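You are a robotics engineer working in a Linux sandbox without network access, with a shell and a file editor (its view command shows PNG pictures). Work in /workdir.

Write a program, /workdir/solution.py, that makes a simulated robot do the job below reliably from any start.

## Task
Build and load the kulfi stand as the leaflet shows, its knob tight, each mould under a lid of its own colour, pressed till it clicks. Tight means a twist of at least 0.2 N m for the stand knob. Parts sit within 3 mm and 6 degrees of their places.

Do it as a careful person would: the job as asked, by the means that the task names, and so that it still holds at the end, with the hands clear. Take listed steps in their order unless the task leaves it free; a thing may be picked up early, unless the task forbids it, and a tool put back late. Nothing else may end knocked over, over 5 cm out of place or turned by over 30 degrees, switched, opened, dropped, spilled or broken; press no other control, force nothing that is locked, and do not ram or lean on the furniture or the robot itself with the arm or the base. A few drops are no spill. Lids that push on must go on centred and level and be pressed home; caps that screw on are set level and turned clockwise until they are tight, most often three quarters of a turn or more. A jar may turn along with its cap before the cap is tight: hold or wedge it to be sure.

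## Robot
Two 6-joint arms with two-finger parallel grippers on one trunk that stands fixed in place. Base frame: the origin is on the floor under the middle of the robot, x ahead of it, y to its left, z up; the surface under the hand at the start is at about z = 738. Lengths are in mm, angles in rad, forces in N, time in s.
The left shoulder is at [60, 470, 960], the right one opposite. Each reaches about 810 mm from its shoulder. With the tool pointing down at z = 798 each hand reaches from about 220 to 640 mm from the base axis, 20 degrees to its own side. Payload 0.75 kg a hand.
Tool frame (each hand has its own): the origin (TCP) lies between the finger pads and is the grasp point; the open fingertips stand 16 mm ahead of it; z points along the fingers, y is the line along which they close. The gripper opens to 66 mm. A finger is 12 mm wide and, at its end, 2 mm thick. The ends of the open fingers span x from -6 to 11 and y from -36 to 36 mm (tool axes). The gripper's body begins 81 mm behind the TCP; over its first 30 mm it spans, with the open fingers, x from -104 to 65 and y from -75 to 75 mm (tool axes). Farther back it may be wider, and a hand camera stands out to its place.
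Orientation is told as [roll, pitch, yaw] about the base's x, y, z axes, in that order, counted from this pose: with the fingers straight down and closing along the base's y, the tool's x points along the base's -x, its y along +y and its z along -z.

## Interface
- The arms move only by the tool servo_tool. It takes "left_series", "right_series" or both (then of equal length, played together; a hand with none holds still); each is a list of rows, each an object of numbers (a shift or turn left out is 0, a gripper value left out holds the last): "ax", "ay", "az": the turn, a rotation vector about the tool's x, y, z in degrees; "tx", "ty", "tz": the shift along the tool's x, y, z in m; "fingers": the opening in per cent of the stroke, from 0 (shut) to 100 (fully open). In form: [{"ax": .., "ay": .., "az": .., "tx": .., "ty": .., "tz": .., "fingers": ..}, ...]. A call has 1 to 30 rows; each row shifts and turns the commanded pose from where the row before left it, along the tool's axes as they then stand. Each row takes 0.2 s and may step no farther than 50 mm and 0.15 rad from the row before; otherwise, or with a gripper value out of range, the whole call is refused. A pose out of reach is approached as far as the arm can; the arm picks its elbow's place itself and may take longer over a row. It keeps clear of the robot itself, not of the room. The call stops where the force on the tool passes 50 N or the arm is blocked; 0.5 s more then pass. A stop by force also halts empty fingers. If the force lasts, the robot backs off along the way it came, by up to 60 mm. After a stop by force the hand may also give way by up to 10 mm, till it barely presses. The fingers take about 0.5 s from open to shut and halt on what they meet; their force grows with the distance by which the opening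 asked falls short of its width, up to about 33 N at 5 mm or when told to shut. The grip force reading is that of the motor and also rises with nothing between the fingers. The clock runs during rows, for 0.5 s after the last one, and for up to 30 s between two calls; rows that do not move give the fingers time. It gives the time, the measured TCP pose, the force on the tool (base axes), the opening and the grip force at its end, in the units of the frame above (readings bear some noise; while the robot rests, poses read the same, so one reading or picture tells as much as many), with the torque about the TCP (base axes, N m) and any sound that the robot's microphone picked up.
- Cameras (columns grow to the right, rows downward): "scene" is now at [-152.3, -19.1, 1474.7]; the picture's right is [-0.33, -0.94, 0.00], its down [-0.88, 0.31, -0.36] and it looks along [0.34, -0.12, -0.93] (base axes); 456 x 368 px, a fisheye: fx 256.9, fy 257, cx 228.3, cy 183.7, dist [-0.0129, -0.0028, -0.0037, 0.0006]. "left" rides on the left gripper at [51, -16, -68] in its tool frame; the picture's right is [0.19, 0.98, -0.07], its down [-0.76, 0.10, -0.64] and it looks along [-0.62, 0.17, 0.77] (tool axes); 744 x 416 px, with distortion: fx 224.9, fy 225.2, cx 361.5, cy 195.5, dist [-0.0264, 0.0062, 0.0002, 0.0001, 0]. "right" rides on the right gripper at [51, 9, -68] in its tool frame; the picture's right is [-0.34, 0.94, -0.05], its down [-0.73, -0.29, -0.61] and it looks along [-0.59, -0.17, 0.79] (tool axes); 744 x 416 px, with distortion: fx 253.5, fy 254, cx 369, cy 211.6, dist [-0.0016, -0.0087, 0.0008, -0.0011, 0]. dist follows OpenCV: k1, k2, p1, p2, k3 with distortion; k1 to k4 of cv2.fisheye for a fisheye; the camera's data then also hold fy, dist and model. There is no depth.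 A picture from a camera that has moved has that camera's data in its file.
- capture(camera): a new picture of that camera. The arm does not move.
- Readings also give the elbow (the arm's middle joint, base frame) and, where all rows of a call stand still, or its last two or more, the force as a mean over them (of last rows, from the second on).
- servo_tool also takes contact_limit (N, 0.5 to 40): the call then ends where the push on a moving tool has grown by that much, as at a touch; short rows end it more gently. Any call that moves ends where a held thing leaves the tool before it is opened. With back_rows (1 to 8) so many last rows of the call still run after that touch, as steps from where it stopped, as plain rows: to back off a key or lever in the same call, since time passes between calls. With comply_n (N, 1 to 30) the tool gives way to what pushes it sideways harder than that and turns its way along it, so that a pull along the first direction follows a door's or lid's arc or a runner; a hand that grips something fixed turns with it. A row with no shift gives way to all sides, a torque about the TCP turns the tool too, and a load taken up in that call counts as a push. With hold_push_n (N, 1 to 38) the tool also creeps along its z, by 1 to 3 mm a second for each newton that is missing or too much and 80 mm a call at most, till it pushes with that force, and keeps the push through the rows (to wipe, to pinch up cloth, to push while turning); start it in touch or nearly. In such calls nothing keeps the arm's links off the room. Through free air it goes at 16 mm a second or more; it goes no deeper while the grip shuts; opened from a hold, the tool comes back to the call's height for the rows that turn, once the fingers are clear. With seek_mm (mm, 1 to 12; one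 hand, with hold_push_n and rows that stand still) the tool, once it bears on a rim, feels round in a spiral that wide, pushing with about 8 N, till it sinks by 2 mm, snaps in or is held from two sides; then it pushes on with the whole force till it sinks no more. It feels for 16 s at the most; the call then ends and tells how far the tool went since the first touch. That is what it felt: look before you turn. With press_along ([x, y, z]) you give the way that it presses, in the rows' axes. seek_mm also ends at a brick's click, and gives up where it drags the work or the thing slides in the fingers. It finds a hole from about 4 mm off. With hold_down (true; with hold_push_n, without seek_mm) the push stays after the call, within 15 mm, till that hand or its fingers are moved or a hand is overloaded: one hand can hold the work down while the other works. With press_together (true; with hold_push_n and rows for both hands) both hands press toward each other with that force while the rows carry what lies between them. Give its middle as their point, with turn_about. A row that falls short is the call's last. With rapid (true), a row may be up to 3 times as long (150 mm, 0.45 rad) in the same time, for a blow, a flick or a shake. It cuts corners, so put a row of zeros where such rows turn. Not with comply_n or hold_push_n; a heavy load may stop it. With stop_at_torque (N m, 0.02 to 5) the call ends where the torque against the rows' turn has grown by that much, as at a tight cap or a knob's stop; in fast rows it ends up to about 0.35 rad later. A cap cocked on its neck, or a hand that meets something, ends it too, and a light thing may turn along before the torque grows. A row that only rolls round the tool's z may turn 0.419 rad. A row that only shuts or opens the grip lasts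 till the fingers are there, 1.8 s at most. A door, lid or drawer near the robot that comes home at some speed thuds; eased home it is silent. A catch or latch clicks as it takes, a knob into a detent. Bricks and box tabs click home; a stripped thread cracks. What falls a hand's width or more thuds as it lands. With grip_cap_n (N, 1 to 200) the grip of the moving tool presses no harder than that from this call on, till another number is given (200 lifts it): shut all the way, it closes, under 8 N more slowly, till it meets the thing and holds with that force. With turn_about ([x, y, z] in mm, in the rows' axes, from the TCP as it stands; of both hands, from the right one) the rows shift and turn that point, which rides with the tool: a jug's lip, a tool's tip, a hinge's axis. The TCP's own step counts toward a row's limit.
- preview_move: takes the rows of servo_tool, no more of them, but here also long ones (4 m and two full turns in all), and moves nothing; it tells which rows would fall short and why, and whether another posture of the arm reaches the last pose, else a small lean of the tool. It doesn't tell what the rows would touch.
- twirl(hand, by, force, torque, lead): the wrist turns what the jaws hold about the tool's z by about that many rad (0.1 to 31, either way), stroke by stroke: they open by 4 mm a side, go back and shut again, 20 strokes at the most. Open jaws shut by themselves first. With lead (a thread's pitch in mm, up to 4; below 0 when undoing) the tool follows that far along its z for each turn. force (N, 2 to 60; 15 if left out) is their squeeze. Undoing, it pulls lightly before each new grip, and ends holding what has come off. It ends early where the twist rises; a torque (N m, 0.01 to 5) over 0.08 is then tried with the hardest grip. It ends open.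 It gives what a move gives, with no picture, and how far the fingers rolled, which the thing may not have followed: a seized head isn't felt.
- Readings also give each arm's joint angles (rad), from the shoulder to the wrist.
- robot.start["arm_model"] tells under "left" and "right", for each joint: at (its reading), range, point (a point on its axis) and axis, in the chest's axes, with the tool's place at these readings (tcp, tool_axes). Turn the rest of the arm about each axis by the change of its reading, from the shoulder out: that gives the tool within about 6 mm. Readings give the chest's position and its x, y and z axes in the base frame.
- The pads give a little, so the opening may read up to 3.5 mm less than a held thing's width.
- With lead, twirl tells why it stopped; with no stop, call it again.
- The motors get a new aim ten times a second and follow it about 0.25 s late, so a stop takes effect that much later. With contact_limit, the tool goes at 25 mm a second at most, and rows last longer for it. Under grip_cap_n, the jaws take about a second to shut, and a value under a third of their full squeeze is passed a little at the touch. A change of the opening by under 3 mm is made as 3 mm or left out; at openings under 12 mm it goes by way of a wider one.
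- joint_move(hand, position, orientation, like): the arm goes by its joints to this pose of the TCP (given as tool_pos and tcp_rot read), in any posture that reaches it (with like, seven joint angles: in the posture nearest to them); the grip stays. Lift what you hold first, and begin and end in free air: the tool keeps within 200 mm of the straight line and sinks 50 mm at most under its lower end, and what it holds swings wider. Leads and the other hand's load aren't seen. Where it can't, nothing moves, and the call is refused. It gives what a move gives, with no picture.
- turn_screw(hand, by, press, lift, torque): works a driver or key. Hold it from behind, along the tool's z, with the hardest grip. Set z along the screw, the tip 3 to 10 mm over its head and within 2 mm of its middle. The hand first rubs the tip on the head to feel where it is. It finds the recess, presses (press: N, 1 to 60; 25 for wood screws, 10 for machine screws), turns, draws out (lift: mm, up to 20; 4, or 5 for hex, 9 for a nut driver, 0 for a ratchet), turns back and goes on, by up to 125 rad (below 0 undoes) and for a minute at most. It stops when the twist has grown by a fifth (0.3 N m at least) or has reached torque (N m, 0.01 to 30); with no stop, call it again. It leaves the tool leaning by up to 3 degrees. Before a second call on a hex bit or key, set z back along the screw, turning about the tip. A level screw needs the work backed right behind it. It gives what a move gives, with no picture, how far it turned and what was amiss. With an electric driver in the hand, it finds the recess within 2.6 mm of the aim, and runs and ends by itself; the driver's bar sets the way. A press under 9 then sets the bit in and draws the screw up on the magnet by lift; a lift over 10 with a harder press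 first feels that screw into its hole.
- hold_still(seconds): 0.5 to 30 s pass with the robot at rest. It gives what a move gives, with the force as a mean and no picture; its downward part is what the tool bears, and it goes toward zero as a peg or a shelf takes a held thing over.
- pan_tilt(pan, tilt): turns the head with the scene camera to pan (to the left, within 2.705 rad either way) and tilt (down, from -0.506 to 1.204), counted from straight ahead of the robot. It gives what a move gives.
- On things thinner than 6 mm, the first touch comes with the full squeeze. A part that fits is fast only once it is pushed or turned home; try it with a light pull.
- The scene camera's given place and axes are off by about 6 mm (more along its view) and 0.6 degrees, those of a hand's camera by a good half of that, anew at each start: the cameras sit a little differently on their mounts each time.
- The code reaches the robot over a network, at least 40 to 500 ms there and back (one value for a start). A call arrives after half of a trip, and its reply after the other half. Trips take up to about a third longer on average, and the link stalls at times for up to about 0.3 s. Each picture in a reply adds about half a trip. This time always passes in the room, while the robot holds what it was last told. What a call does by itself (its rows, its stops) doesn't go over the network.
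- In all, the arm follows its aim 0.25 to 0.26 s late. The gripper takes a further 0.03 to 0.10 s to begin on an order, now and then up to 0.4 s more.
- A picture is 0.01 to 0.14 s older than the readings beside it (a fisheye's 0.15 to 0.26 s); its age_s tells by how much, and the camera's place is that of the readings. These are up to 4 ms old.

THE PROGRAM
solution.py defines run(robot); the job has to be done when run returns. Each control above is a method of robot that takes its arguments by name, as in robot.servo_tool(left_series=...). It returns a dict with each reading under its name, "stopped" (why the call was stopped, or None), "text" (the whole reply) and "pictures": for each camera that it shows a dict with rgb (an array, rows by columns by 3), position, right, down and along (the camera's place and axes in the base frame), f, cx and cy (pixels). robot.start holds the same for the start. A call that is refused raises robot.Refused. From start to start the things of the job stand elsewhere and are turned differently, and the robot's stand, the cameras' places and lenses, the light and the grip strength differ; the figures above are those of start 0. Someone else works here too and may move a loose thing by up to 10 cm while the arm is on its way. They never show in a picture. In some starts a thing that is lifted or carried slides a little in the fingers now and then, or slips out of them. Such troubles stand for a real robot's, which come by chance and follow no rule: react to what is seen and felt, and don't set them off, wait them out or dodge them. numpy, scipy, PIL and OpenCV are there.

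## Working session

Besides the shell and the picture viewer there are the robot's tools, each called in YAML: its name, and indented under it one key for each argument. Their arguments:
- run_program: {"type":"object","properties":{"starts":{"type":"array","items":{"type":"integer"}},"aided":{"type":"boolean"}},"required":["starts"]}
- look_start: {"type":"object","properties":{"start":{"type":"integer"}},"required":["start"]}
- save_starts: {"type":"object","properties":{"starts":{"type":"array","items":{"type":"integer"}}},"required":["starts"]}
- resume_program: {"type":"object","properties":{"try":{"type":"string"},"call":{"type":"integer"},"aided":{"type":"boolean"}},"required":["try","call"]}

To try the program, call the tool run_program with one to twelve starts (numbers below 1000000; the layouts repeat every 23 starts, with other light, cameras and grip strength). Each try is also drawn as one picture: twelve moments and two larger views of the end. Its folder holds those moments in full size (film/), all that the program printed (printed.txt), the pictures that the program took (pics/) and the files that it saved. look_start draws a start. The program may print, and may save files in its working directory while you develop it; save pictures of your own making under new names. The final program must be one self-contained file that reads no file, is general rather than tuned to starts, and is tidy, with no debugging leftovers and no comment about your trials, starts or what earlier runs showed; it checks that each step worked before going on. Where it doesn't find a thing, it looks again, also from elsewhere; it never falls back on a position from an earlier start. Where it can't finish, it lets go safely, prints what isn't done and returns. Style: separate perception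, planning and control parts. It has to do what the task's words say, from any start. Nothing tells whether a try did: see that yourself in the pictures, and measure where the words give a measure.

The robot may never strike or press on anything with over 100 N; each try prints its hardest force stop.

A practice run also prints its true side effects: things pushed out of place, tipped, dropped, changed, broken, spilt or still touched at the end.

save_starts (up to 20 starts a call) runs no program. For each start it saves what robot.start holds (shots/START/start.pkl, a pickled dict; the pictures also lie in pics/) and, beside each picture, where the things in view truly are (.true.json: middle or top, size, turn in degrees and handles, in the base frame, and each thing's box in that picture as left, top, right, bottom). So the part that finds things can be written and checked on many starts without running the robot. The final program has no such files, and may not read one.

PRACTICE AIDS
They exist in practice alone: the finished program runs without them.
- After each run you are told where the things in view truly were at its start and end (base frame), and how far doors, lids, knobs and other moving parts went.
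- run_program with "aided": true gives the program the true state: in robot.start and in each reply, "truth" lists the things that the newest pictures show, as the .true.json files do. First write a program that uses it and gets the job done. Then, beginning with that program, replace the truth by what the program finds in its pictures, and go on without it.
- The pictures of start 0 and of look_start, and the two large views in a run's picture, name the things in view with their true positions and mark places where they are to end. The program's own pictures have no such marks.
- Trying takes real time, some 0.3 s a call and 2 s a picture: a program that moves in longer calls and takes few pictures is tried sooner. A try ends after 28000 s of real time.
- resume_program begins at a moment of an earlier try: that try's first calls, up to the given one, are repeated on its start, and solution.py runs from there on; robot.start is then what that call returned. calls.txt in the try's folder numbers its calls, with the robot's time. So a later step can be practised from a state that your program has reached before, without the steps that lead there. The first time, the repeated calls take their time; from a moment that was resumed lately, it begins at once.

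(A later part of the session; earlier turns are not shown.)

```bash
cd /workdir && cat src/d_survey.py src/e_leaflet.py src/f_tracking.py
```

```text
# ----------------------------------------------------------------------------------------------
# Perception: the survey, which places the parts and finds the errors of arms and cameras
# ----------------------------------------------------------------------------------------------

OPEN = 66.0

# Sections of a finger in the tool frame: z, the span in x, the span in y beyond the opening.
FINGER = [(16, (-2, 7), (0, 3)), (8, (-5, 10), (0, 6)), (0, (-8, 12), (1, 9)), (-16, (-13, 15), (3, 16)),
          (-36, (-20, 20), (5, 24)), (-58, (-22, 25), (5, 30))]


def finger_points(gap, side):
    return np.array([(x, side * (gap / 2 + y), z) for z, xs, ys in FINGER for x in xs for y in ys], float)


def finger_edges(gap):
    edges = []
    for side in (-1, 1):
        for ends, outward in (([(-2.3, 0.2, 14), (-19.9, 4.95, -36)], (-1, -side, 0)),
                              ([(0, 0, 16.3), (5, 0, 16.3)], (0, -side, 1)),
                              ([(8.7, 3.2, 14), (14.9, 15.6, -16)], (1, 0, 0))):
            edges.append(Line(*np.add(ends, [0, gap / 2, 0]) * [1, side, 1], outward, "dark"))
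    return edges


def read_pose(reading, hand):
    axes = Rotation.from_euler("xyz", reading[f"{hand}_tcp_rot"]).as_matrix() @ TOOL_DOWN
    return Pose(np.array(reading[f"{hand}_tool_pos"], float), axes)


class ArmModel(Kinematics):
    """Where an arm's tool and camera truly are when its joints read q."""

    # Likely size of its errors: joint offsets, shift of the shoulder, shift and turn of the camera.
    DOUBTS = np.repeat([0.012, 0.035, 7.0, 0.3, 0.006], 3)

    def __init__(self, start, hand):
        super().__init__(start["arm_model"][hand], np.array(start["chest position"]))
        self.first_picture = start["pictures"][hand]
        self.given_mount = read_pose(start, hand).inverse() @ View(self.first_picture).pose
        self.mount_shift = np.zeros(3)
        self.errors = np.zeros(len(self.DOUBTS))

    def tool(self, q):
        return self.forward(q + self.errors[:6]).moved(self.errors[6:9])

    def angles(self, pose, **stretch):
        return self.inverse(pose.moved(-self.errors[6:9]), **stretch) - self.errors[:6]

    def mount(self):
        return Pose(self.errors[9:12], turn(self.errors[12:])) @ self.given_mount.moved(self.mount_shift)

    def camera(self, q):
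        return self.tool(q) @ self.mount()

    def view(self, picture, gap):
        """A picture of this hand's camera, in its true pose and with the fingers blanked out."""
        view = View(picture)
        view.model, view.state = self, self.inverse(view.pose @ self.given_mount.inverse())
        view.pose = self.mount()
        for side in (-1, 1):
            view.clear[view.hull(finger_points(gap, side), 2)] = 0
        view.pose = self.camera(view.state)
        return view

    def find_mount(self, pictures, read_poses):
        """Places the camera on the hand by where the open fingers show in its pictures."""
        views = [View(picture) for picture in pictures]
        mounts = [pose.inverse() @ view.pose for pose, view in zip(read_poses, views)]
        self.given_mount = Pose(np.median([mount.p for mount in mounts], axis=0),
                                Rotation.from_matrix([mount.R for mount in mounts]).mean().as_matrix())
        for view in views:
            view.pose = self.given_mount
        edges, origin = finger_edges(OPEN), upright(np.zeros(3))
        shifts = np.concatenate([level_grid(15, 1.0) + z * UP for z in range(-16, 17, 2)])
        best = sum(match_scores(view, edges, origin, 1, shifts, blur=3) for view in views).argmax()
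        self.mount_shift = -fit(views, edges, origin.moved(shifts[best]), 1, floor=4, reaches=(8, 5, 3, 2)).pose.p


class HeadModel:
    """Where the scene camera truly is."""

    DOUBTS = np.repeat([7.0, 0.01], 3)

    def __init__(self):
        self.errors = np.zeros(len(self.DOUBTS))

    def camera(self, given):
        return Pose(given.p + self.errors[:3], turn(self.errors[3:]) @ given.R)

    def view(self, picture):
        view = View(picture)
        view.model, view.state = self, view.pose
        view.pose = self.camera(view.state)
        return view


Sighting = namedtuple("Sighting", "view part points normals pixels")


def in_view(view, part, farthest=480.0):
    local = view.pose.local(part.at(part.kind.focus))
    return length(local) < farthest and local[2] > 0 and np.all(abs(view.pixels(local) / view.centre - 1) < 1.1)


def align(view, parts):
    """Shifts and turns a view's pose till the parts in it match best as a group."""
    shifts = level_grid(75, 3.5)
    turned = [Pose(view.pose.p, about(2, yaw) @ view.pose.R) for yaw in np.array([-5, -2.5, 0, 2.5, 5]) * DEG]
    matches = []
    for view.pose in turned:
        scores = sum(match_scores(view, part.edges, part.pose, part.scale, shifts, blur=2.5, hidden=0.2)
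                     * {"disc": 5, "base": 2}.get(part.kind.name, 1) for part in parts)
        matches.append(Match(scores.max(), view.pose.moved(-shifts[scores.argmax()])))
    view.pose = best_first(matches)[0].pose


def sight(view, parts, radius):
    """The edges of those parts that show clearly within a radius of where they should be."""
    for part in parts:
        step = view.pixel_size(part.pose.p)
        guess = search([view], part.edges, part.pose.R, part.scale, part.pose.p + level_grid(radius, step))[0].pose
        found = fit([view], part.edges, guess, part.scale, (8, 8, 8), 0.1 if part.kind is LID else 0.03,
                    0.1 * (part.kind is DISC), part.kind.focus, reaches=(3 + 4 / max(step, 1), 4, 3, 2))
        if found.support > 0.6 and found.seen > 0.5:
            model = outline(view, part.edges, found.pose, part.scale)
            pixels = view.project(found.pose.at(model.points))
            offsets, good = nearest_edges(view, model, pixels, 1.5, 1.5)
            yield Sighting(view, part, model.points[good] / part.scale, model.normals[good],
                           (pixels + model.normals * offsets[:, None])[good])


def camera_slopes(view):
    """Shift and turn of a view's camera by each error of its model."""
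    model, errors = view.model, view.model.errors
    columns = []
    for model.errors in errors + 1e-6 * np.eye(len(errors)):
        pose = model.camera(view.state)
        columns.append(np.concatenate([pose.p - view.pose.p, turn_vector(pose.R @ view.pose.R.T)]) / 1e-6)
    model.errors = errors
    return np.transpose(columns)


def adjust(sightings, models, parts, rounds=4):
    """Bundle adjustment of the models' errors, the parts' poses and their common scale."""
    sizes = [len(model.errors) for model in models] + [7] * len(parts)
    index = dict(zip(models + parts, np.split(np.arange(sum(sizes)), np.cumsum(sizes)[:-1])))
    heights = [index[part][2] for part in parts]
    together = (np.eye(len(parts)) - 1 / len(parts)) / 4.0**2
    for spread in np.geomspace(20, 0.7, rounds):
        doubts = [model.DOUBTS for model in models] + [
            [30, 30, 30, *[part.kind.wobble] * 2, 0.1 if part.kind is DISC else 1e-6, part.kind.size_doubt]
            for part in parts]
        values = [model.errors for model in models] + [
            [0, 0, 0, *np.cross(UP, part.pose.R[:, 2]), 0] for part in parts]
        weights = 1 / np.concatenate(doubts + [[0.03]]) ** 2
        system, pull = np.diag(weights), -weights * np.concatenate(values + [[0]])
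        system[np.ix_(heights, heights)] += together
        pull[heights] -= together @ [part.pose.p[2] for part in parts]
        for view, group in itertools.groupby(sightings, key=lambda sighting: sighting.view):
            view.pose = view.model.camera(view.state)
            by_errors = camera_slopes(view)
            for _, part, local, normals, pixels in group:
                points = part.pose.at(local * part.scale)
                offsets = np.sum((pixels - view.project(points)) * normals, axis=1)
                by_part = edge_slopes(view, points, normals, part.at(part.kind.focus))
                by_camera = -edge_slopes(view, points, normals, view.pose.p)[:, :6] @ by_errors
                slopes = np.hstack([by_camera, by_part, by_part[:, 6:]])
                weighted = slopes.T / (1 + (offsets / spread) ** 2) / (2.0 if view.fisheye else 1.0) ** 2
                columns = np.concatenate([index[view.model], index[part], [-1]])
                system[np.ix_(columns, columns)] += weighted @ slopes
                pull[columns] += weighted @ offsets
        step = np.linalg.solve(system, pull)
        for model in models:
            model.errors = model.errors + step[index[model]]
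        for part in parts:
            focus = part.at(part.kind.focus) + step[index[part][:3]]
            axes = turn(step[index[part][3:6]]) @ part.pose.R
            part.scale *= 1 + step[-1]
            part.pose = Pose(focus - axes[:, 2] * part.kind.focus * part.scale, axes)


def calibrate(scene, views, parts):
    """Refines parts and models from the survey's pictures; returns the sightings that it rests on."""
    models = list(dict.fromkeys(view.model for view in [scene] + views))
    overview = list(sight(scene, parts, 0))
    for rough in (True, False, False):
        sightings = list(overview)
        for view in views:
            view.pose = view.model.camera(view.state)
            shown = [part for part in parts if in_view(view, part)]
            if rough and shown:
                align(view, shown)
            sightings += sight(view, shown, 12 if rough else 6)
            if rough:
                adjust(sightings, models, parts)
        adjust(sightings, models, parts)
    return sightings


# ----------------------------------------------------------------------------------------------
# Perception: the leaflet
# ----------------------------------------------------------------------------------------------

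LEAFLETS = (715.0, 0.4)     # x of their foot, and how far they lean back for each mm of height


def leaflet_dots(view, table):
    """The coloured spots on the leaflets as (colour, place), in mm to the right and up the page."""
    right, up = np.meshgrid(np.arange(-450.0, 450), np.arange(300.0))
    page = [LEAFLETS[0] + 20, 0, table] + right[..., None] * [0, -1, 0] + up[..., None] * unit(UP + [LEAFLETS[1], 0, 0])
    image = sample(view.rgb * view.clear[..., None], view.project(page))
    dots = []
    for colour, paint in paints(image / bright_shade(image[20:130])).items():
        mask = cv2.morphologyEx((paint > 0.6).astype(np.uint8), cv2.MORPH_OPEN, np.ones((3, 3)))
        _, _, stats, middles = cv2.connectedComponentsWithStats(mask)
        dots += [(colour, np.append(middle, 0)) for middle, (_, _, width, height, _) in zip(middles, stats)
                 if 7 < min(width, height) and max(width, height) < 24]
    return dots


def read_leaflet(view, table):
    """The colours in the order of loading: clockwise in the plan view, from its upper left. None if unclear."""
    dots = leaflet_dots(view, table)
    places = np.array([place for _, place in dots])
    rings = []
    for one, other in itertools.combinations(places, 2):
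        middle, radius = (one + other) / 2, length(one - other) / 2
        if 14 < radius < 30:
            corners = middle + radius * heading(wrap(bearing(one - other), 60 * DEG) + (120 - 60 * np.arange(6)) * DEG)
            distances = length(corners[:, None] - places) / radius
            rings.append((distances.min(axis=1).max(), [dots[k][0] for k in distances.argmin(axis=1)]))
    error, order = min(rings, default=(1, []))
    return tuple(order) if error < 0.3 and sorted(order) == sorted(2 * COLOURS) else None


# ----------------------------------------------------------------------------------------------
# Perception: finding a thing again, on the table or in the hand
# ----------------------------------------------------------------------------------------------

def vacant(places, parts):
    places = places[(places[:, 0] > 200) & (places[:, 0] < LEAFLETS[0] + 15)]
    for part in parts:
        off = places - part.pose.p
        places = places[(length(level(off)) > 0.8 * part.radius) | (off[:, 2] > max(part.height - 8, 18))]
    return places


def has_own_colour(views, part, pose, cover):
    """Whether no other colour than the part's own prevails just inside its outline at a pose."""
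    shares = Counter()
    for view in views:
        edges = outline(view, part.edges, pose, part.scale, cover)
        pixels = view.project(pose.at(edges.points)) - 3 * edges.normals
        balanced = sample(view.rgb, pixels[None]) / bright_shade(view.rgb[::8, ::8]) * np.float32(TABLE_TINT)
        for colour, paint in paints(balanced).items():
            shares[colour] += paint[0] @ (edges.exposed & view.visible(pixels))
    return shares[part.colour] == max(shares.values())


def recognise(views, thing, places, cover, count=1, yaws=(0.0,), free_height=True, tilt=None):
    """The exact pose of a part or the stand, if it shows at one of the places; else None.
    Away from where it was, it has to show more clearly. One view does not tell the knob's height."""
    shape, kind = thing.edges, thing.kind
    free_height = free_height and (kind is not KNOB or len(views) > 1)
    matches = best_first(match for yaw in yaws for match in search(
        views, shape, about(2, yaw) @ thing.pose.R, thing.scale, places, count, blur=1.6, hidden=0.2))
    fits = [fit(views, shape, match.pose, thing.scale, (8, 8, 5 * free_height), tilt or thing.wobble, 0.2, kind.focus,
                reaches=(6, 4, 3, 2, 2), cover=cover, slack=thing.slack) for match in matches[:count]]
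    for twin in (part for part in cover if str(part) == str(thing)):
        fits = [found for found in fits if length(found.pose.p - twin.pose.p) > twin.radius]
    if thing.kind in (MOULD, LID):
        fits = [found for found in fits if has_own_colour(views, thing, found.pose, cover)]
    best = max(fits, key=lambda found: found.support * min(found.seen, 0.6), default=Fit(thing.pose, 0, 0))
    unmoved = length(level(best.pose.p - thing.pose.p)) < 3
    clear = best.support > (0.48 if unmoved else 0.6) and best.seen > (0.08 if isinstance(thing, Stand) else 0.25)
    return best.pose if clear else None


def recognise_fallen(views, part, places, cover, yaws):
    """The pose of a part that has come down on one of the places, on its foot or in another way; else None."""
    pose = recognise(views, Part(part.kind, part.colour, part.scale), places, cover, 3, yaws, tilt=0.1)
    for tilt in FALLEN[part.kind.name].tilts:
        lying = Part(part.kind, part.colour, part.scale, part.resting(np.zeros(3), about(1, tilt * DEG)))
        pose = pose or recognise(views, lying, places[::3] + lying.pose.p * UP, cover, 4, np.arange(0, 360, 10) * DEG, tilt=0.1)
    return pose


def is_upturned(views, lid):
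    """Whether a lid shows the top and the foot of its inner wall rather than its stud."""
    shapes = cone(6.3, 11, 6.3, 20.3, "any", 16), [Ring(20, 10.2, "dark")], [Ring(20, 2, "light", -1)]
    stud, top, foot = (np.mean([match_scores(view, shape, lid.pose, lid.scale, level_grid(1.5, 0.75), blur=0.8).max()
                                for view in views]) for shape in shapes)
    return min(top + 0.1, foot + 0.25) > stud


def find_hold(view, part, hold):
    """How the hand truly holds a part, which may have slid down in it; None if the part is not there.
    The outlines of knob and lid tell too little about their tilt, and the knob's about its height."""
    tool = view.model.tool(view.state)
    shape = [edge._replace(channel=IN_SHADE.get(edge.channel, edge.channel)) for edge in part.edges]
    shift = (3, 3, 0.2 if part.kind is KNOB else 3)
    tilt = 0.002 if part.kind in (KNOB, LID) else 0.1
    matches = []
    for slide in (0, 4, 8):
        found = fit([view], shape, (tool @ hold.inverse()).moved(-slide * UP), part.scale, shift, tilt,
                    0.05 * (part.kind is DISC), part.grip[1], reaches=(10, 7, 4, 3, 2, 2), slack=part.slack)
        matches.append(Match(found.support - 0.015 * slide, found.pose))
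    best = best_first(matches)[0]
    return best.pose.inverse() @ tool if best.score > 0.4 else None
```

```bash
cd /workdir && cat src/g_planning.py
```

```text
# ----------------------------------------------------------------------------------------------
# Planning: free room, viewpoints, grasps and routes
# ----------------------------------------------------------------------------------------------

# Boxes round the gripper's rail, the housing behind it and the wrist: spans in x, y and z.
HAND_BOXES = [((-35, 35), (-75, 75), (-111, -81)), ((-104, -35), (-30, 30), (-120, -90)),
              ((-35, 35), (-35, 35), (-230, -200))]

LEFT_WALL = 590.0           # y
PLATFORM = (215.0, 835.0)   # x of the front edge and z of the top of the robot's own platform
PAD = np.array([2.5, 0.0, 13.0])    # where the fingertips meet a part, in the tool frame
ON_AXIS = np.array([0.7, 0.0, 13.0])    # the same for a part that the wrist is to turn
DEEP = np.array([2.0, 0.0, 2.0])        # and for one that is dragged
TRAY = 8.0                  # thickness
CUPS = 38.0                 # height above the table of the cups in which the moulds wait


def hand_points(model, gap):
    """Points on a hand with its camera, in the tool frame."""
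    boxes = HAND_BOXES + [model.mount().p[:, None] + [(-10, 17), (-12, 12), (-20, 10)]]
    grids = [itertools.product(*(np.linspace(low, high, 2 + int((high - low) / 32)) for low, high in box))
             for box in boxes]
    return np.concatenate([finger_points(gap, -1), finger_points(gap, 1), list(itertools.chain(*grids))])


class Room:
    """What a hand keeps clear of: the furniture, and the given parts as upright columns."""

    def __init__(self, floor, parts):
        self.floor = floor
        self.columns = np.array([
            [*part.at(z) + UP * radius * part.scale * length(part.pose.R[:2, 2]), radius * part.scale]
            for part in parts for radius, z in part.kind.profile[1::2]]).reshape(-1, 4)

    def clearance(self, points, relief=0.0):
        """The least distance of some points from anything, with the wall and the leaflets set back by relief."""
        x, y, z = points.reshape(-1, 3).T
        beside = np.hypot(x[:, None] - self.columns[:, 0], y[:, None] - self.columns[:, 1]) - self.columns[:, 3]
        gaps = [np.maximum(beside, z[:, None] - self.columns[:, 2]), z - self.floor,
                np.minimum(LEFT_WALL - y, LEAFLETS[0] + LEAFLETS[1] * (z - self.floor) - x) + relief,
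                np.maximum(x - PLATFORM[0], z - PLATFORM[1])]
        return min(gap.min(initial=np.inf) for gap in gaps)


def viewpoint(model, target, yaw, lean, distance, gaze=20 * DEG):
    """The tool pose that shows a target at some distance, by the angle gaze off the fingers' way."""
    axes = tool_axes(yaw, lean)
    return Pose(target - axes @ (model.mount().p + distance * np.array([-np.sin(gaze), 0, np.cos(gaze)])), axes)


def viewpoints(model, room, target, choices, spare=30.0):
    """Those tool poses that the arm can safely take, for choices of (yaw off its own line, lean, distance)."""
    poses = []
    for yaw, lean, distance in choices:
        yaw = bearing(target - model.shoulder) + np.sign(model.shoulder[1]) * yaw * DEG
        q = model.angles(viewpoint(model, target, yaw, lean * DEG, distance), bend=model.ELBOW_BEND + 0.1)
        if model.margin(q) > -0.02 and room.clearance(model.tool(q).at(hand_points(model, OPEN))) > spare:
            poses.append(model.tool(q))
    return poses


def peek_pose(model, room, load, hold, above, aside, thing):
    """The tool pose, some way aside of the given one, from which a thing shows best past the load."""
    gap = 2 * load.grip[0] * load.scale
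    points = np.vstack([hand_points(model, gap), hold.local(load.surface())])
    view, options = model.view(model.first_picture, gap), [Match(-1, above)]
    for way, rise in itertools.product(heading(np.arange(0, 360, 15) * DEG), (0, 0.3)):
        tool = above.moved(aside * (way + rise * (way + UP)))
        held = Part(load.kind, load.colour, load.scale, tool @ hold.inverse())
        clearance = room.clearance(tool.at(points))
        if model.margin(model.angles(tool)) > 0 and clearance > 6 and held.pose.p[0] - held.radius > PLATFORM[0] - 50:
            view.pose = tool @ model.mount()
            edges = outline(view, thing.edges, thing.pose, thing.scale, [held])
            seen = np.mean(edges.exposed & view.visible(view.project(thing.pose.at(edges.points))))
            steepness = unit(view.pose.p - thing.pose.p)[2]
            options.append(Match(seen + min(clearance, 25) / 100 + steepness / 2 - rise / 2, tool))
    return best_first(options)[0].pose


def hold_on(part, lean):
    """The tool's pose in the frame of a part that it grips."""
    axes = tool_axes(0.0, lean)
    return Pose(part.grip[1] * part.scale * UP - axes @ {"knob": ON_AXIS, "base": DEEP}.get(part.kind.name, PAD), axes)


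def opening(part):
    """The gap at which the fingers pass a part freely."""
    return 2 * part.grip[0] * part.scale + 13


def best_spin(model, room, part, pose, hold, pull=(0, 0, 0), roll=0.0, spare=0.0, berth=1.0):
    """The part's pose, turned about its own axis to where the hand holds it best: clear of things, with
    the wrist rolled as asked and the fingers closing along a pull. None if it can't be held with an
    angle to spare in each joint and a berth round the hand."""
    points, options = hand_points(model, opening(part)), []
    for yaw in np.arange(0, 360, 7.5) * DEG:
        spun = pose @ upright(np.zeros(3), yaw)
        low, high = (spun.moved(lift * UP) @ hold for lift in (0, part.height + 40))
        q = model.angles(low)
        margin = min(model.margin(q), model.margin(q + wrap(model.angles(high) - q)))
        clearance = room.clearance(low.at(points)) if margin > spare else 0
        if clearance > berth:
            freedom = min(clearance / 8, 1) + min(room.clearance(high.at(points)) / 30, 1) + min(2 * margin, 0.5)
            options.append(Match(freedom - 0.2 * abs(q[3]) - 0.1 * abs(q[5] - roll) - abs(spun.R[:, 0] @ pull), spun))
    return best_first(options)[0].pose if options else None


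def plan_grasp(model, room, part, targets, steepest=60, pull=(0, 0, 0), roll=0.0):
    """The tool pose that grips a part, leaning as little as is needed to bring it to one of the targets too."""
    leans = sorted(range(-steepest, steepest + 1, 5), key=lambda lean: abs(lean) + 12 * (lean < 0))
    holds = {lean: hold_on(part, lean * DEG) for lean in leans}
    start = cache(lambda lean, berth: best_spin(model, room, part, part.pose, holds[lean], pull, roll, berth=berth))
    for (spare, berth), target, lean in itertools.product([(0.18, 8), (0.18, 1), (0, 1)], targets, leans):
        if start(lean, berth) and best_spin(model, room, part, target, holds[lean], spare=spare, berth=min(berth, 4)):
            return start(lean, berth) @ holds[lean]
    return None


def approach(model, room, grasp):
    """The tool pose for a last look before a grasp: above it, and as far behind it as there is room."""
    poses = [grasp.moved(50 * UP - back * level(grasp.R[:, 2])) for back in (50, 25, 0)]
    return max(poses, key=lambda pose: min(room.clearance(pose.at(hand_points(model, OPEN))), 8))


# How a kind of part goes onto the part that carries it. mouth and rest: the heights of its foot above
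# the carrier's at which it enters and at which it comes to rest; steepest: how far the hand may lean,
# in degrees; aside: how far off it is held to leave the seat in view; roll: where the wrist should be;
# catch: how far it sinks at least when it enters.
Fitting = namedtuple("Fitting", "mouth rest steepest aside roll catch", defaults=(60, 0.0, 0.0, 2.8))
FITTINGS = {
    "tube": Fitting(79.3, 9.0),
    "disc": Fitting(79.3, 51.4, aside=185),
    "knob": Fitting(79.3, 74.6, steepest=0, roll=-2.3, catch=1.6),
    "mould": Fitting(3.5, -42.4),
    "lid": Fitting(91.7, 86.1, steepest=15, aside=55),
}


class Seat:
    """The place of a part on its carrier."""

    def __init__(self, part, carrier, offset=(0, 0, 0)):
        self.part, self.carrier, self.offset = part, carrier, offset
        self.fitting = FITTINGS[part.kind.name]
        self.loose = part.kind in (KNOB, LID)       # till it has been tightened or has clicked

    def at(self, height):
        return upright(self.carrier.pose.at((self.offset + height * UP) * self.carrier.scale))

    def mouth(self):
        return self.at(self.fitting.mouth)

    def rest(self):
        return self.at(self.fitting.rest)

    def is_taken(self, within=4.2):
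        """Whether the part's foot is at its place, and its top above its foot."""
        off, lean = self.part.pose.p - self.rest().p, self.part.height * self.part.pose.R[:, 2]
        return max(length(level(off)), length(level(lean))) < within and -10 < off[2] < 4


def loading_holes(disc, model):
    """The disc's holes in clockwise order, beginning with the three that are farthest from an arm."""
    farthest = length(disc.pose.at(HOLE_PLACES) - model.shoulder).argmax()
    return HOLE_PLACES[(farthest + 1 - np.arange(6)) % 6]


def stand_place(left, right, stand, others, leeway):
    """A place to which the stand can slide, and where both hands reach it from straight above.
    None if that would shorten their reach by no more than the leeway."""
    places = np.vstack([stand.pose.p, table_places(stand.pose.p[2], 5.0)])
    ways = places - stand.pose.p
    free = places[:, 0] > PLATFORM[0] + stand.radius + 15
    for part in others:
        beside = level(part.pose.p - stand.pose.p)
        nearest = ways * np.clip(ways @ beside / (length(ways) ** 2 + 1e-9), 0, 1)[:, None]
        free &= length(beside - nearest) > min(stand.radius + part.radius + 20, length(beside) - 2)
    reach = np.maximum(length(level(places - right.shoulder)),
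                       length(level(places - left.shoulder)) + HOLE_RING * stand.scale - 20)
    best = np.where(free, reach, np.inf).argmin()
    return upright(places[best]) if reach[0] > reach[best] + leeway else None


def spare_places(part, others, table):
    """Some free places on the bare strip of the table in front of the boards, the nearest first."""
    places = np.array([(290, y, table) for y in range(-400, 401, 40)])
    freedom = np.min([length(level(places - other.pose.p)) - 2 * other.radius for other in others], axis=0)
    places = places[freedom >= min(freedom.max(), part.radius + 25)]
    return [upright(place) for place in sorted(places, key=lambda place: length(place - part.pose.p))[:8:2]]


def lying_poses(part, places):
    """Poses in which to lay down a fallen part: as low and with its top as nearly ahead as may be.
    A lid that is let go aslant tips onto its rim."""
    ways = itertools.product((0, 12, 24, 36), FALLEN[part.kind.name].tilts, (0, 40, -40, 80, -80, 130, -130), places)
    return [part.resting(place.p + lift * UP, about(2, yaw * DEG) @ about(1, tilt * DEG)) for lift, tilt, yaw, place in ways]


def straight(model, start, end):
    """Joint angles along a straight line between two tool poses, as far as the joints go."""
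    spin = turn_vector(end.R @ start.R.T)
    shares = np.linspace(0, 1, 2 + int(length(end.p - start.p) / 10 + length(spin) / 0.1))
    angles = [model.angles(Pose(start.p + share * (end.p - start.p), turn(share * spin) @ start.R)) for share in shares]
    return np.clip(np.unwrap(angles, axis=0), *(model.limits + [0.02, -0.02]).T)


def route(model, room, points, start, goal, spare=20.0):
    """Legs of joint angles: straight up, across above all that is in the way, and straight down."""
    for relief, height in itertools.product((0, spare), min(start.p[2], goal.p[2]) + np.arange(0, 400, 15)):
        up, down = (straight(model, end, end.moved(UP * max(height - end.p[2], 0))) for end in (start, goal))
        across = np.linspace(up[-1], down[-1], 24)
        if all(room.clearance(model.tool(q).at(points), relief) > spare for q in across):
            return [up, across, down[::-1]]
    return None
```

```bash
cd /workdir && cat src/h_control.py
```

```text
# ----------------------------------------------------------------------------------------------
# Control: one arm
# ----------------------------------------------------------------------------------------------

class Trouble(Exception):
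    """A step did not work."""


class Snug(Trouble):
    """A turn ended because its torque had grown."""


class Arm:
    """Moves an arm by its joints and makes up for their softness and friction.

    goal is where the joints are meant to be, aim what they are told in order to get there.
    """

    STIFFNESS = np.array([43, 265, 227, 10.4, 37, 10.4]) * 1000     # N mm / rad
    DESCENT = np.array([1, 1, 1, 1, -1, 1])                         # how joints turn as the tool sinks

    def __init__(self, robot, name):
        self.robot, self.name = robot, name
        self.model = ArmModel(robot.start, name)
        self.reading = robot.start
        self.aim = self.goal = self.angles()
        self.direction = self.DESCENT
        self.trim = np.zeros(6)
        self.load = self.hold = None        # the part in the hand, and the tool's pose in its frame
        self.source = None                  # the pose from which the load was taken
        self.snaps = 0                      # how many have been heard
        self.anchor()

    def anchor(self):
        """Gives the aim as an absolute pose, so that the steps that follow start from a known one."""
        pose = self.model.forward(self.aim)
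        with suppress(self.robot.Refused):
            self.reading = self.robot.joint_move(
                hand=self.name, position=pose.p.tolist(), like=self.reading[f"{self.name}_joint angles"],
                orientation=Rotation.from_matrix(pose.R @ TOOL_DOWN).as_euler("xyz").tolist())

    def angles(self):
        return self.model.inverse(read_pose(self.reading, self.name))

    def pose(self):
        return self.model.tool(self.angles())

    def goal_pose(self):
        return self.model.tool(self.goal)

    def load_pose(self):
        return self.pose() @ self.hold.inverse()

    def gap(self):
        return self.reading[f"{self.name}_finger_gap"]

    def torque(self):
        """The torque with which the load resists a clockwise turn."""
        return -read_pose(self.reading, self.name).R[:, 2] @ self.reading[f"{self.name}_moment"]

    def grips(self, part):
        """Whether the fingers stand as far apart as the part is thick."""
        return -4.5 < self.gap() - 2 * part.grip[0] * part.scale < 2.5

    def points(self):
        """Points on the hand and its load, in the tool frame."""
        points = hand_points(self.model, self.gap())
        return np.vstack([points, self.hold.local(self.load.surface())]) if self.load else points

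    def look(self):
        return self.model.view(self.robot.capture(camera=self.name)["pictures"][self.name], self.gap())

    def lag(self, q):
        """How far the joints come to rest off their aim: by their sag, and by friction against the way they turn."""
        weight = 0.0425 * length(level(self.model.forward(q).p - self.model.shoulder))
        return ([0, weight + 5, 7, 0, 0, 0] - self.direction * [2, weight - 1, 5, 3, 3, 2.5]) / 1000

    def send(self, aims, gap=None, **options):
        """Plays joint aims as rows of servo_tool."""
        rows = []
        for aim in aims:
            whole = self.model.forward(self.aim).inverse() @ self.model.forward(aim)
            widest = 0.14 if np.any(aim[:5] != self.aim[:5]) else 0.41
            count = 1 + int(max(length(whole.p) / 46, length(turn_vector(whole.R)) / widest))
            for q in np.linspace(self.aim, aim, count + 1)[1:]:
                step = self.model.forward(self.aim).inverse() @ self.model.forward(q)
                values = np.concatenate([step.p / 1000, turn_vector(step.R) / DEG]).round(9).tolist()
                rows.append(dict(zip(("tx", "ty", "tz", "ax", "ay", "az"), values)))
                self.aim = q
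        if gap is not None:
            rows[0]["fingers"] = float(np.clip(100 * gap / OPEN, 0, 100))
        for first in range(0, len(rows), 30):
            self.play(rows[first:first + 30], **options)
            if self.load and gap is None and self.gap() < 3:
                raise Trouble(f"the {self.load} has left the fingers")

    def play(self, rows, **options):
        """One call of servo_tool. Where it is cut short, the arm's aim becomes where it stands."""
        try:
            self.reading = self.robot.servo_tool(**{f"{self.name}_series": rows}, **options)
        except self.robot.Refused as refusal:
            self.aim = self.goal = self.angles()
            raise Trouble(f"a move was refused ({refusal})") from refusal
        text = self.reading["text"]
        self.snaps += "snap" in text or "click" in text
        if self.reading["stopped"] or "out of reach" in text:
            self.aim = self.goal = self.angles()
            raise (Snug if "torque grew" in text else Trouble)(self.reading["stopped"] or "a pose was out of reach")

    def follow(self, legs, step=40.0, gap=None):
        """Goes along legs of joint angles, each eased in and out, by at most step mm a row."""
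        aims = []
        for leg in legs:
            leg = np.vstack([self.goal, leg])
            strides = np.maximum(length(np.diff(self.model.forward(leg).p, axis=0)), 200 * length(np.diff(leg, axis=0)))
            way = np.concatenate([[0], np.cumsum(strides)])
            times = np.linspace(0, 1, 2 + int(1.5 * way[-1] / step + min(way[-1], 2)))[1:]
            for gone in way[-1] * times**2 * (3 - 2 * times):
                q = np.array([np.interp(gone, way, angles) for angles in leg.T])
                self.direction = np.where(abs(q - self.goal) > 1e-4, np.sign(q - self.goal), self.direction)
                self.goal = q
                aims.append(q - self.lag(q) + self.trim)
        self.send(aims + aims[-1:], gap)

    def travel(self, goal, room, spare=20.0):
        legs = route(self.model, room, self.points(), self.goal_pose(), goal, spare)
        if legs is None:
            raise Trouble(f"the {self.name} hand has no free way")
        self.trim = np.zeros(6)
        self.follow(legs)
        self.anchor()

    def move(self, goal, step=10.0, gap=None):
        """Goes straight to a tool pose."""
        self.follow([straight(self.model, self.goal_pose(), goal)], step, gap)

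    def dip(self, q, depth):
        """Joint angles that take the tool lower by the shoulder alone, which is the truest way."""
        return q + np.eye(6)[1] * depth / length(level(self.model.forward(q).p - self.model.shoulder))

    def settle(self, goal, point, tolerance, above=0.0, tries=4):
        """Hovers where a dip leads a point of the tool to its goal. The joints stick a little
        differently each time, so the arm comes in anew till the point is within the tolerance."""
        q = self.dip(self.model.angles(goal), -above)
        slopes = self.model.jacobian(q, self.model.forward(q).at(point))
        sinking = np.sign(np.linalg.solve(slopes, [0, 0, -1, 0, 0, 0]) + 2e-4 * self.DESCENT)
        sinking[1] = 1
        for _ in range(tries):
            self.follow([q - 0.014 * sinking, q], 10.0)
            miss = self.pose().at(point) - self.model.tool(q).at(point)
            if length(miss - slopes[:3, 1] * miss[2] / slopes[2, 1]) < tolerance and abs(miss[2]) < 1.5 + above / 2:
                return
            self.trim = np.clip(self.trim + 0.6 * (q - self.angles()), -0.02, 0.02)

    def sink(self, depth):
        self.follow([self.dip(self.goal, depth)], 3.0)

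    def rest(self):
        """Stays where it is without pressing on anything: in the middle of the joints' friction."""
        self.goal, self.direction, self.trim = self.angles(), np.zeros(6), np.zeros(6)
        self.send(np.linspace(self.aim, self.goal - self.lag(self.goal), 4)[1:])

    def roll(self, angle, step=0.4, **options):
        """Turns the last joint alone."""
        turned = np.eye(6)[5] * angle
        self.goal = self.goal + turned
        self.send(self.aim + np.linspace(0, turned, 2 + int(abs(angle) / step))[1:], **options)

    def slopes(self):
        return self.model.jacobian(self.goal, self.model.forward(self.goal).at(PAD))

    def give(self, force):
        """How far the joints' aim has to lead for the tool to bear down with a force."""
        return -force * self.slopes()[2] / self.STIFFNESS

    def push(self, force, place):
        """Raises by some newtons the force with which the load bears down, steering against its drift off a place."""
        back = 0.6 * level(place.p - self.load_pose().p)
        lead = self.give(force) + np.linalg.solve(self.slopes(), [*back, 0, 0, 0])
        self.send(self.aim + np.linspace(0, lead, 3 + int(force / 4))[1:])

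    def grip(self, gap):
        self.send([self.aim] * 3, gap)


# ----------------------------------------------------------------------------------------------
# Control: handling the parts
# ----------------------------------------------------------------------------------------------

PECKS = [0.62 * np.sqrt(k) * heading(2.4 * k) for k in range(24)]
STROKE = 2.5        # the wrist's roll to either side while screwing
PITCH = 1.0         # of the knob's thread
THREAD = 6.5        # how far the knob can go down it
TIGHT = 0.38        # N m that the knob is meant to get
TIGHT_ENOUGH = 0.3  # N m; more than is asked, as the reading has the wrist's friction in it
RELIEF = 3          # N by which the stand is lifted while it slides
FIRMEST = 44        # N on a lid


def take(arm, part, grasp):
    """Comes down on a part from above and grips it."""
    above = grasp.moved(UP * (part.pose.at(part.surface()).max(axis=0) - part.at(part.grip[1]) + 10))
    arm.move(above, gap=opening(part))
    arm.settle(above, PAD, 0.7)
    arm.move(grasp, 5)
    arm.grip(0)
    arm.load, arm.hold, arm.source = part, part.pose.inverse() @ arm.pose(), part.pose
    if not arm.grips(part):
        release(arm)
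        raise Trouble(f"the fingers missed the {part}")


def release(arm):
    with suppress(Trouble):
        arm.rest()
    arm.grip(max(opening(arm.load), arm.gap() + 10))
    arm.load = None
    arm.move(arm.goal_pose().moved(50 * UP))
    arm.grip(OPEN)


def drag(arm, place):
    """Slides the load over the table, bearing part of its weight. The soft arm falls short, so it
    aims farther till it is there."""
    grasp, lead = arm.goal_pose(), np.zeros(3)
    arm.trim = arm.trim + arm.give(-RELIEF)
    for _ in range(4):
        arm.move(grasp.moved(level(place.p - grasp.at(PAD)) + lead), 12)
        missing = level(place.p - arm.pose().at(PAD))
        lead = lead + missing
        if length(missing) < 4 or length(lead + missing) > 75:
            break
    arm.move(grasp.moved(level(arm.pose().at(PAD) - grasp.at(PAD))))


def height_over(arm, pose):
    return arm.load_pose().p[2] - pose.p[2]


def hover(arm, pose, tolerance, above=0.0):
    """Brings the load's foot to a pose, or to where a dip leads it there."""
    arm.settle(pose @ arm.hold, arm.hold.local(np.zeros(3)), tolerance, above)


def peck(arm, pose, depth):
    """Dips the load through a pose and tells how far below that it got."""
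    hover(arm, pose, 0.5, above=4)
    arm.sink(height_over(arm, pose) + depth)
    return -height_over(arm, pose)


def feel_rim(arm, mouth):
    """Sets the load lightly on the rim beside a mouth, and returns the mouth at that height."""
    peck(arm, mouth.moved(4.5 * (mouth @ arm.hold).R[:, 1]), 4)
    for depth in (4, 7):
        if -height_over(arm, mouth) > depth - 2:
            arm.sink(3)
    return mouth.moved(UP * height_over(arm, mouth))


def enter(arm, mouth, catch):
    """Pecks round the middle of a close fit till the load goes deeper, by catch, than the time before.
    Returns the mouth as felt."""
    mouth = feel_rim(arm, mouth)
    for offset in PECKS:
        arm.sink(-12)
        depth = peck(arm, mouth.moved(offset), 6)
        if depth > catch:
            return mouth.moved(level(arm.load_pose().p - mouth.p))
        mouth = mouth.moved(-depth * UP)
    raise Trouble(f"the {arm.load} did not enter its seat")


def lower(arm, rest):
    """Lowers the load by stages, and checks that something bears it at the right height."""
    while True:
        height = max(height_over(arm, rest) - 14, -7)
        arm.move(rest.moved(height * UP) @ arm.hold, 5)
        if height_over(arm, rest) > max(height, 0) + 6:
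            jiggle(arm, rest)
        elif height == -7:
            break
    if height_over(arm, rest) < -4.5:
        raise Trouble(f"nothing bears the {arm.load}")
    arm.load.pose = rest


def jiggle(arm, rest):
    """Frees a load that has caught on a ledge, by leaning it lightly to all sides."""
    caught = height_over(arm, rest)
    for way in heading(np.array([180, 0, 90, 270, 135, 315, 225, 45]) * DEG):
        arm.move(rest.moved(rest.R @ way * 4.5 + (caught - 5) * UP) @ arm.hold, 4)
        if height_over(arm, rest) < caught - 1.5:
            return
    raise Trouble(f"the {arm.load} stuck on its way down")


def straighten(arm, point):
    """Rights a leaning mould by its lid, which belongs at a point."""
    axes = arm.load_pose().R
    rest = Pose(point, swing(axes[:, 2], UP) @ axes)
    arm.move(rest.moved(6 * UP) @ arm.hold, 4)
    lower(arm, rest)


def stroke(arm):
    """Turns the knob clockwise as far as the wrist goes, and tells whether it has become snug."""
    arm.rest()
    arm.push(5, arm.load_pose())
    with suppress(Snug):
        arm.roll(STROKE - arm.goal[5], 0.2, stop_at_torque=0.14)
        return False
    return True


def start_thread(arm):
    """Gives the knob its first stroke, and tries with a light pull whether the thread has caught."""
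    stroke(arm)
    arm.rest()
    seated = arm.load_pose()
    arm.sink(-10)
    if height_over(arm, seated) > 6:
        raise Trouble("the thread did not catch")
    arm.sink(10)


def screw(arm):
    """Turns the knob down stroke by stroke, following it along its thread, till it is tight."""
    start, sunk = arm.load.pose, 0.0
    for _ in range(16):
        sunk = min(sunk + PITCH * (arm.angles()[5] + STROKE) / (2 * np.pi), THREAD)
        arm.load.pose = start.moved(-sunk * UP)
        regrip(arm, -STROKE - arm.angles()[5])
        if stroke(arm):
            return tighten(arm)
    raise Trouble("the knob did not become snug")


def tighten(arm):
    """Turns the snug knob on by small steps, bearing down so that the stand stays put."""
    arm.rest()
    place, torques = arm.load_pose(), [0.0]
    for _ in range(3):
        arm.push(6, place)
    for _ in range(10):
        arm.push(1.5, place)
        arm.roll(0.05)
        torques.append(arm.torque())
        if torques[-1] > TIGHT and torques[-2] > TIGHT_ENOUGH:
            break
    if sorted(torques)[-2] < TIGHT_ENOUGH:
        raise Trouble("the fingers or the stand slipped before the knob was tight")


def regrip(arm, roll=0.0):
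    """Opens the fingers, rolls the wrist and grips the load anew."""
    arm.rest()
    arm.grip(opening(arm.load))
    arm.roll(roll)
    arm.rest()
    arm.move(Pose((arm.load.pose @ arm.hold).p, arm.goal_pose().R), 3)
    arm.grip(0)
    if not arm.grips(arm.load):
        raise Trouble(f"the {arm.load} is gone")


def press(arm, snaps):
    """Bears down on the lid harder and harder, till more snaps than the given count have been heard."""
    for _ in range(2):
        with suppress(Trouble):
            arm.rest()
            arm.sink(0.5)
            for _ in range(FIRMEST // 4):
                if arm.snaps == snaps:
                    arm.push(4, arm.load.pose)
        if arm.snaps > snaps:
            return
        regrip(arm)
    raise Trouble(f"the {arm.load} did not click")
```

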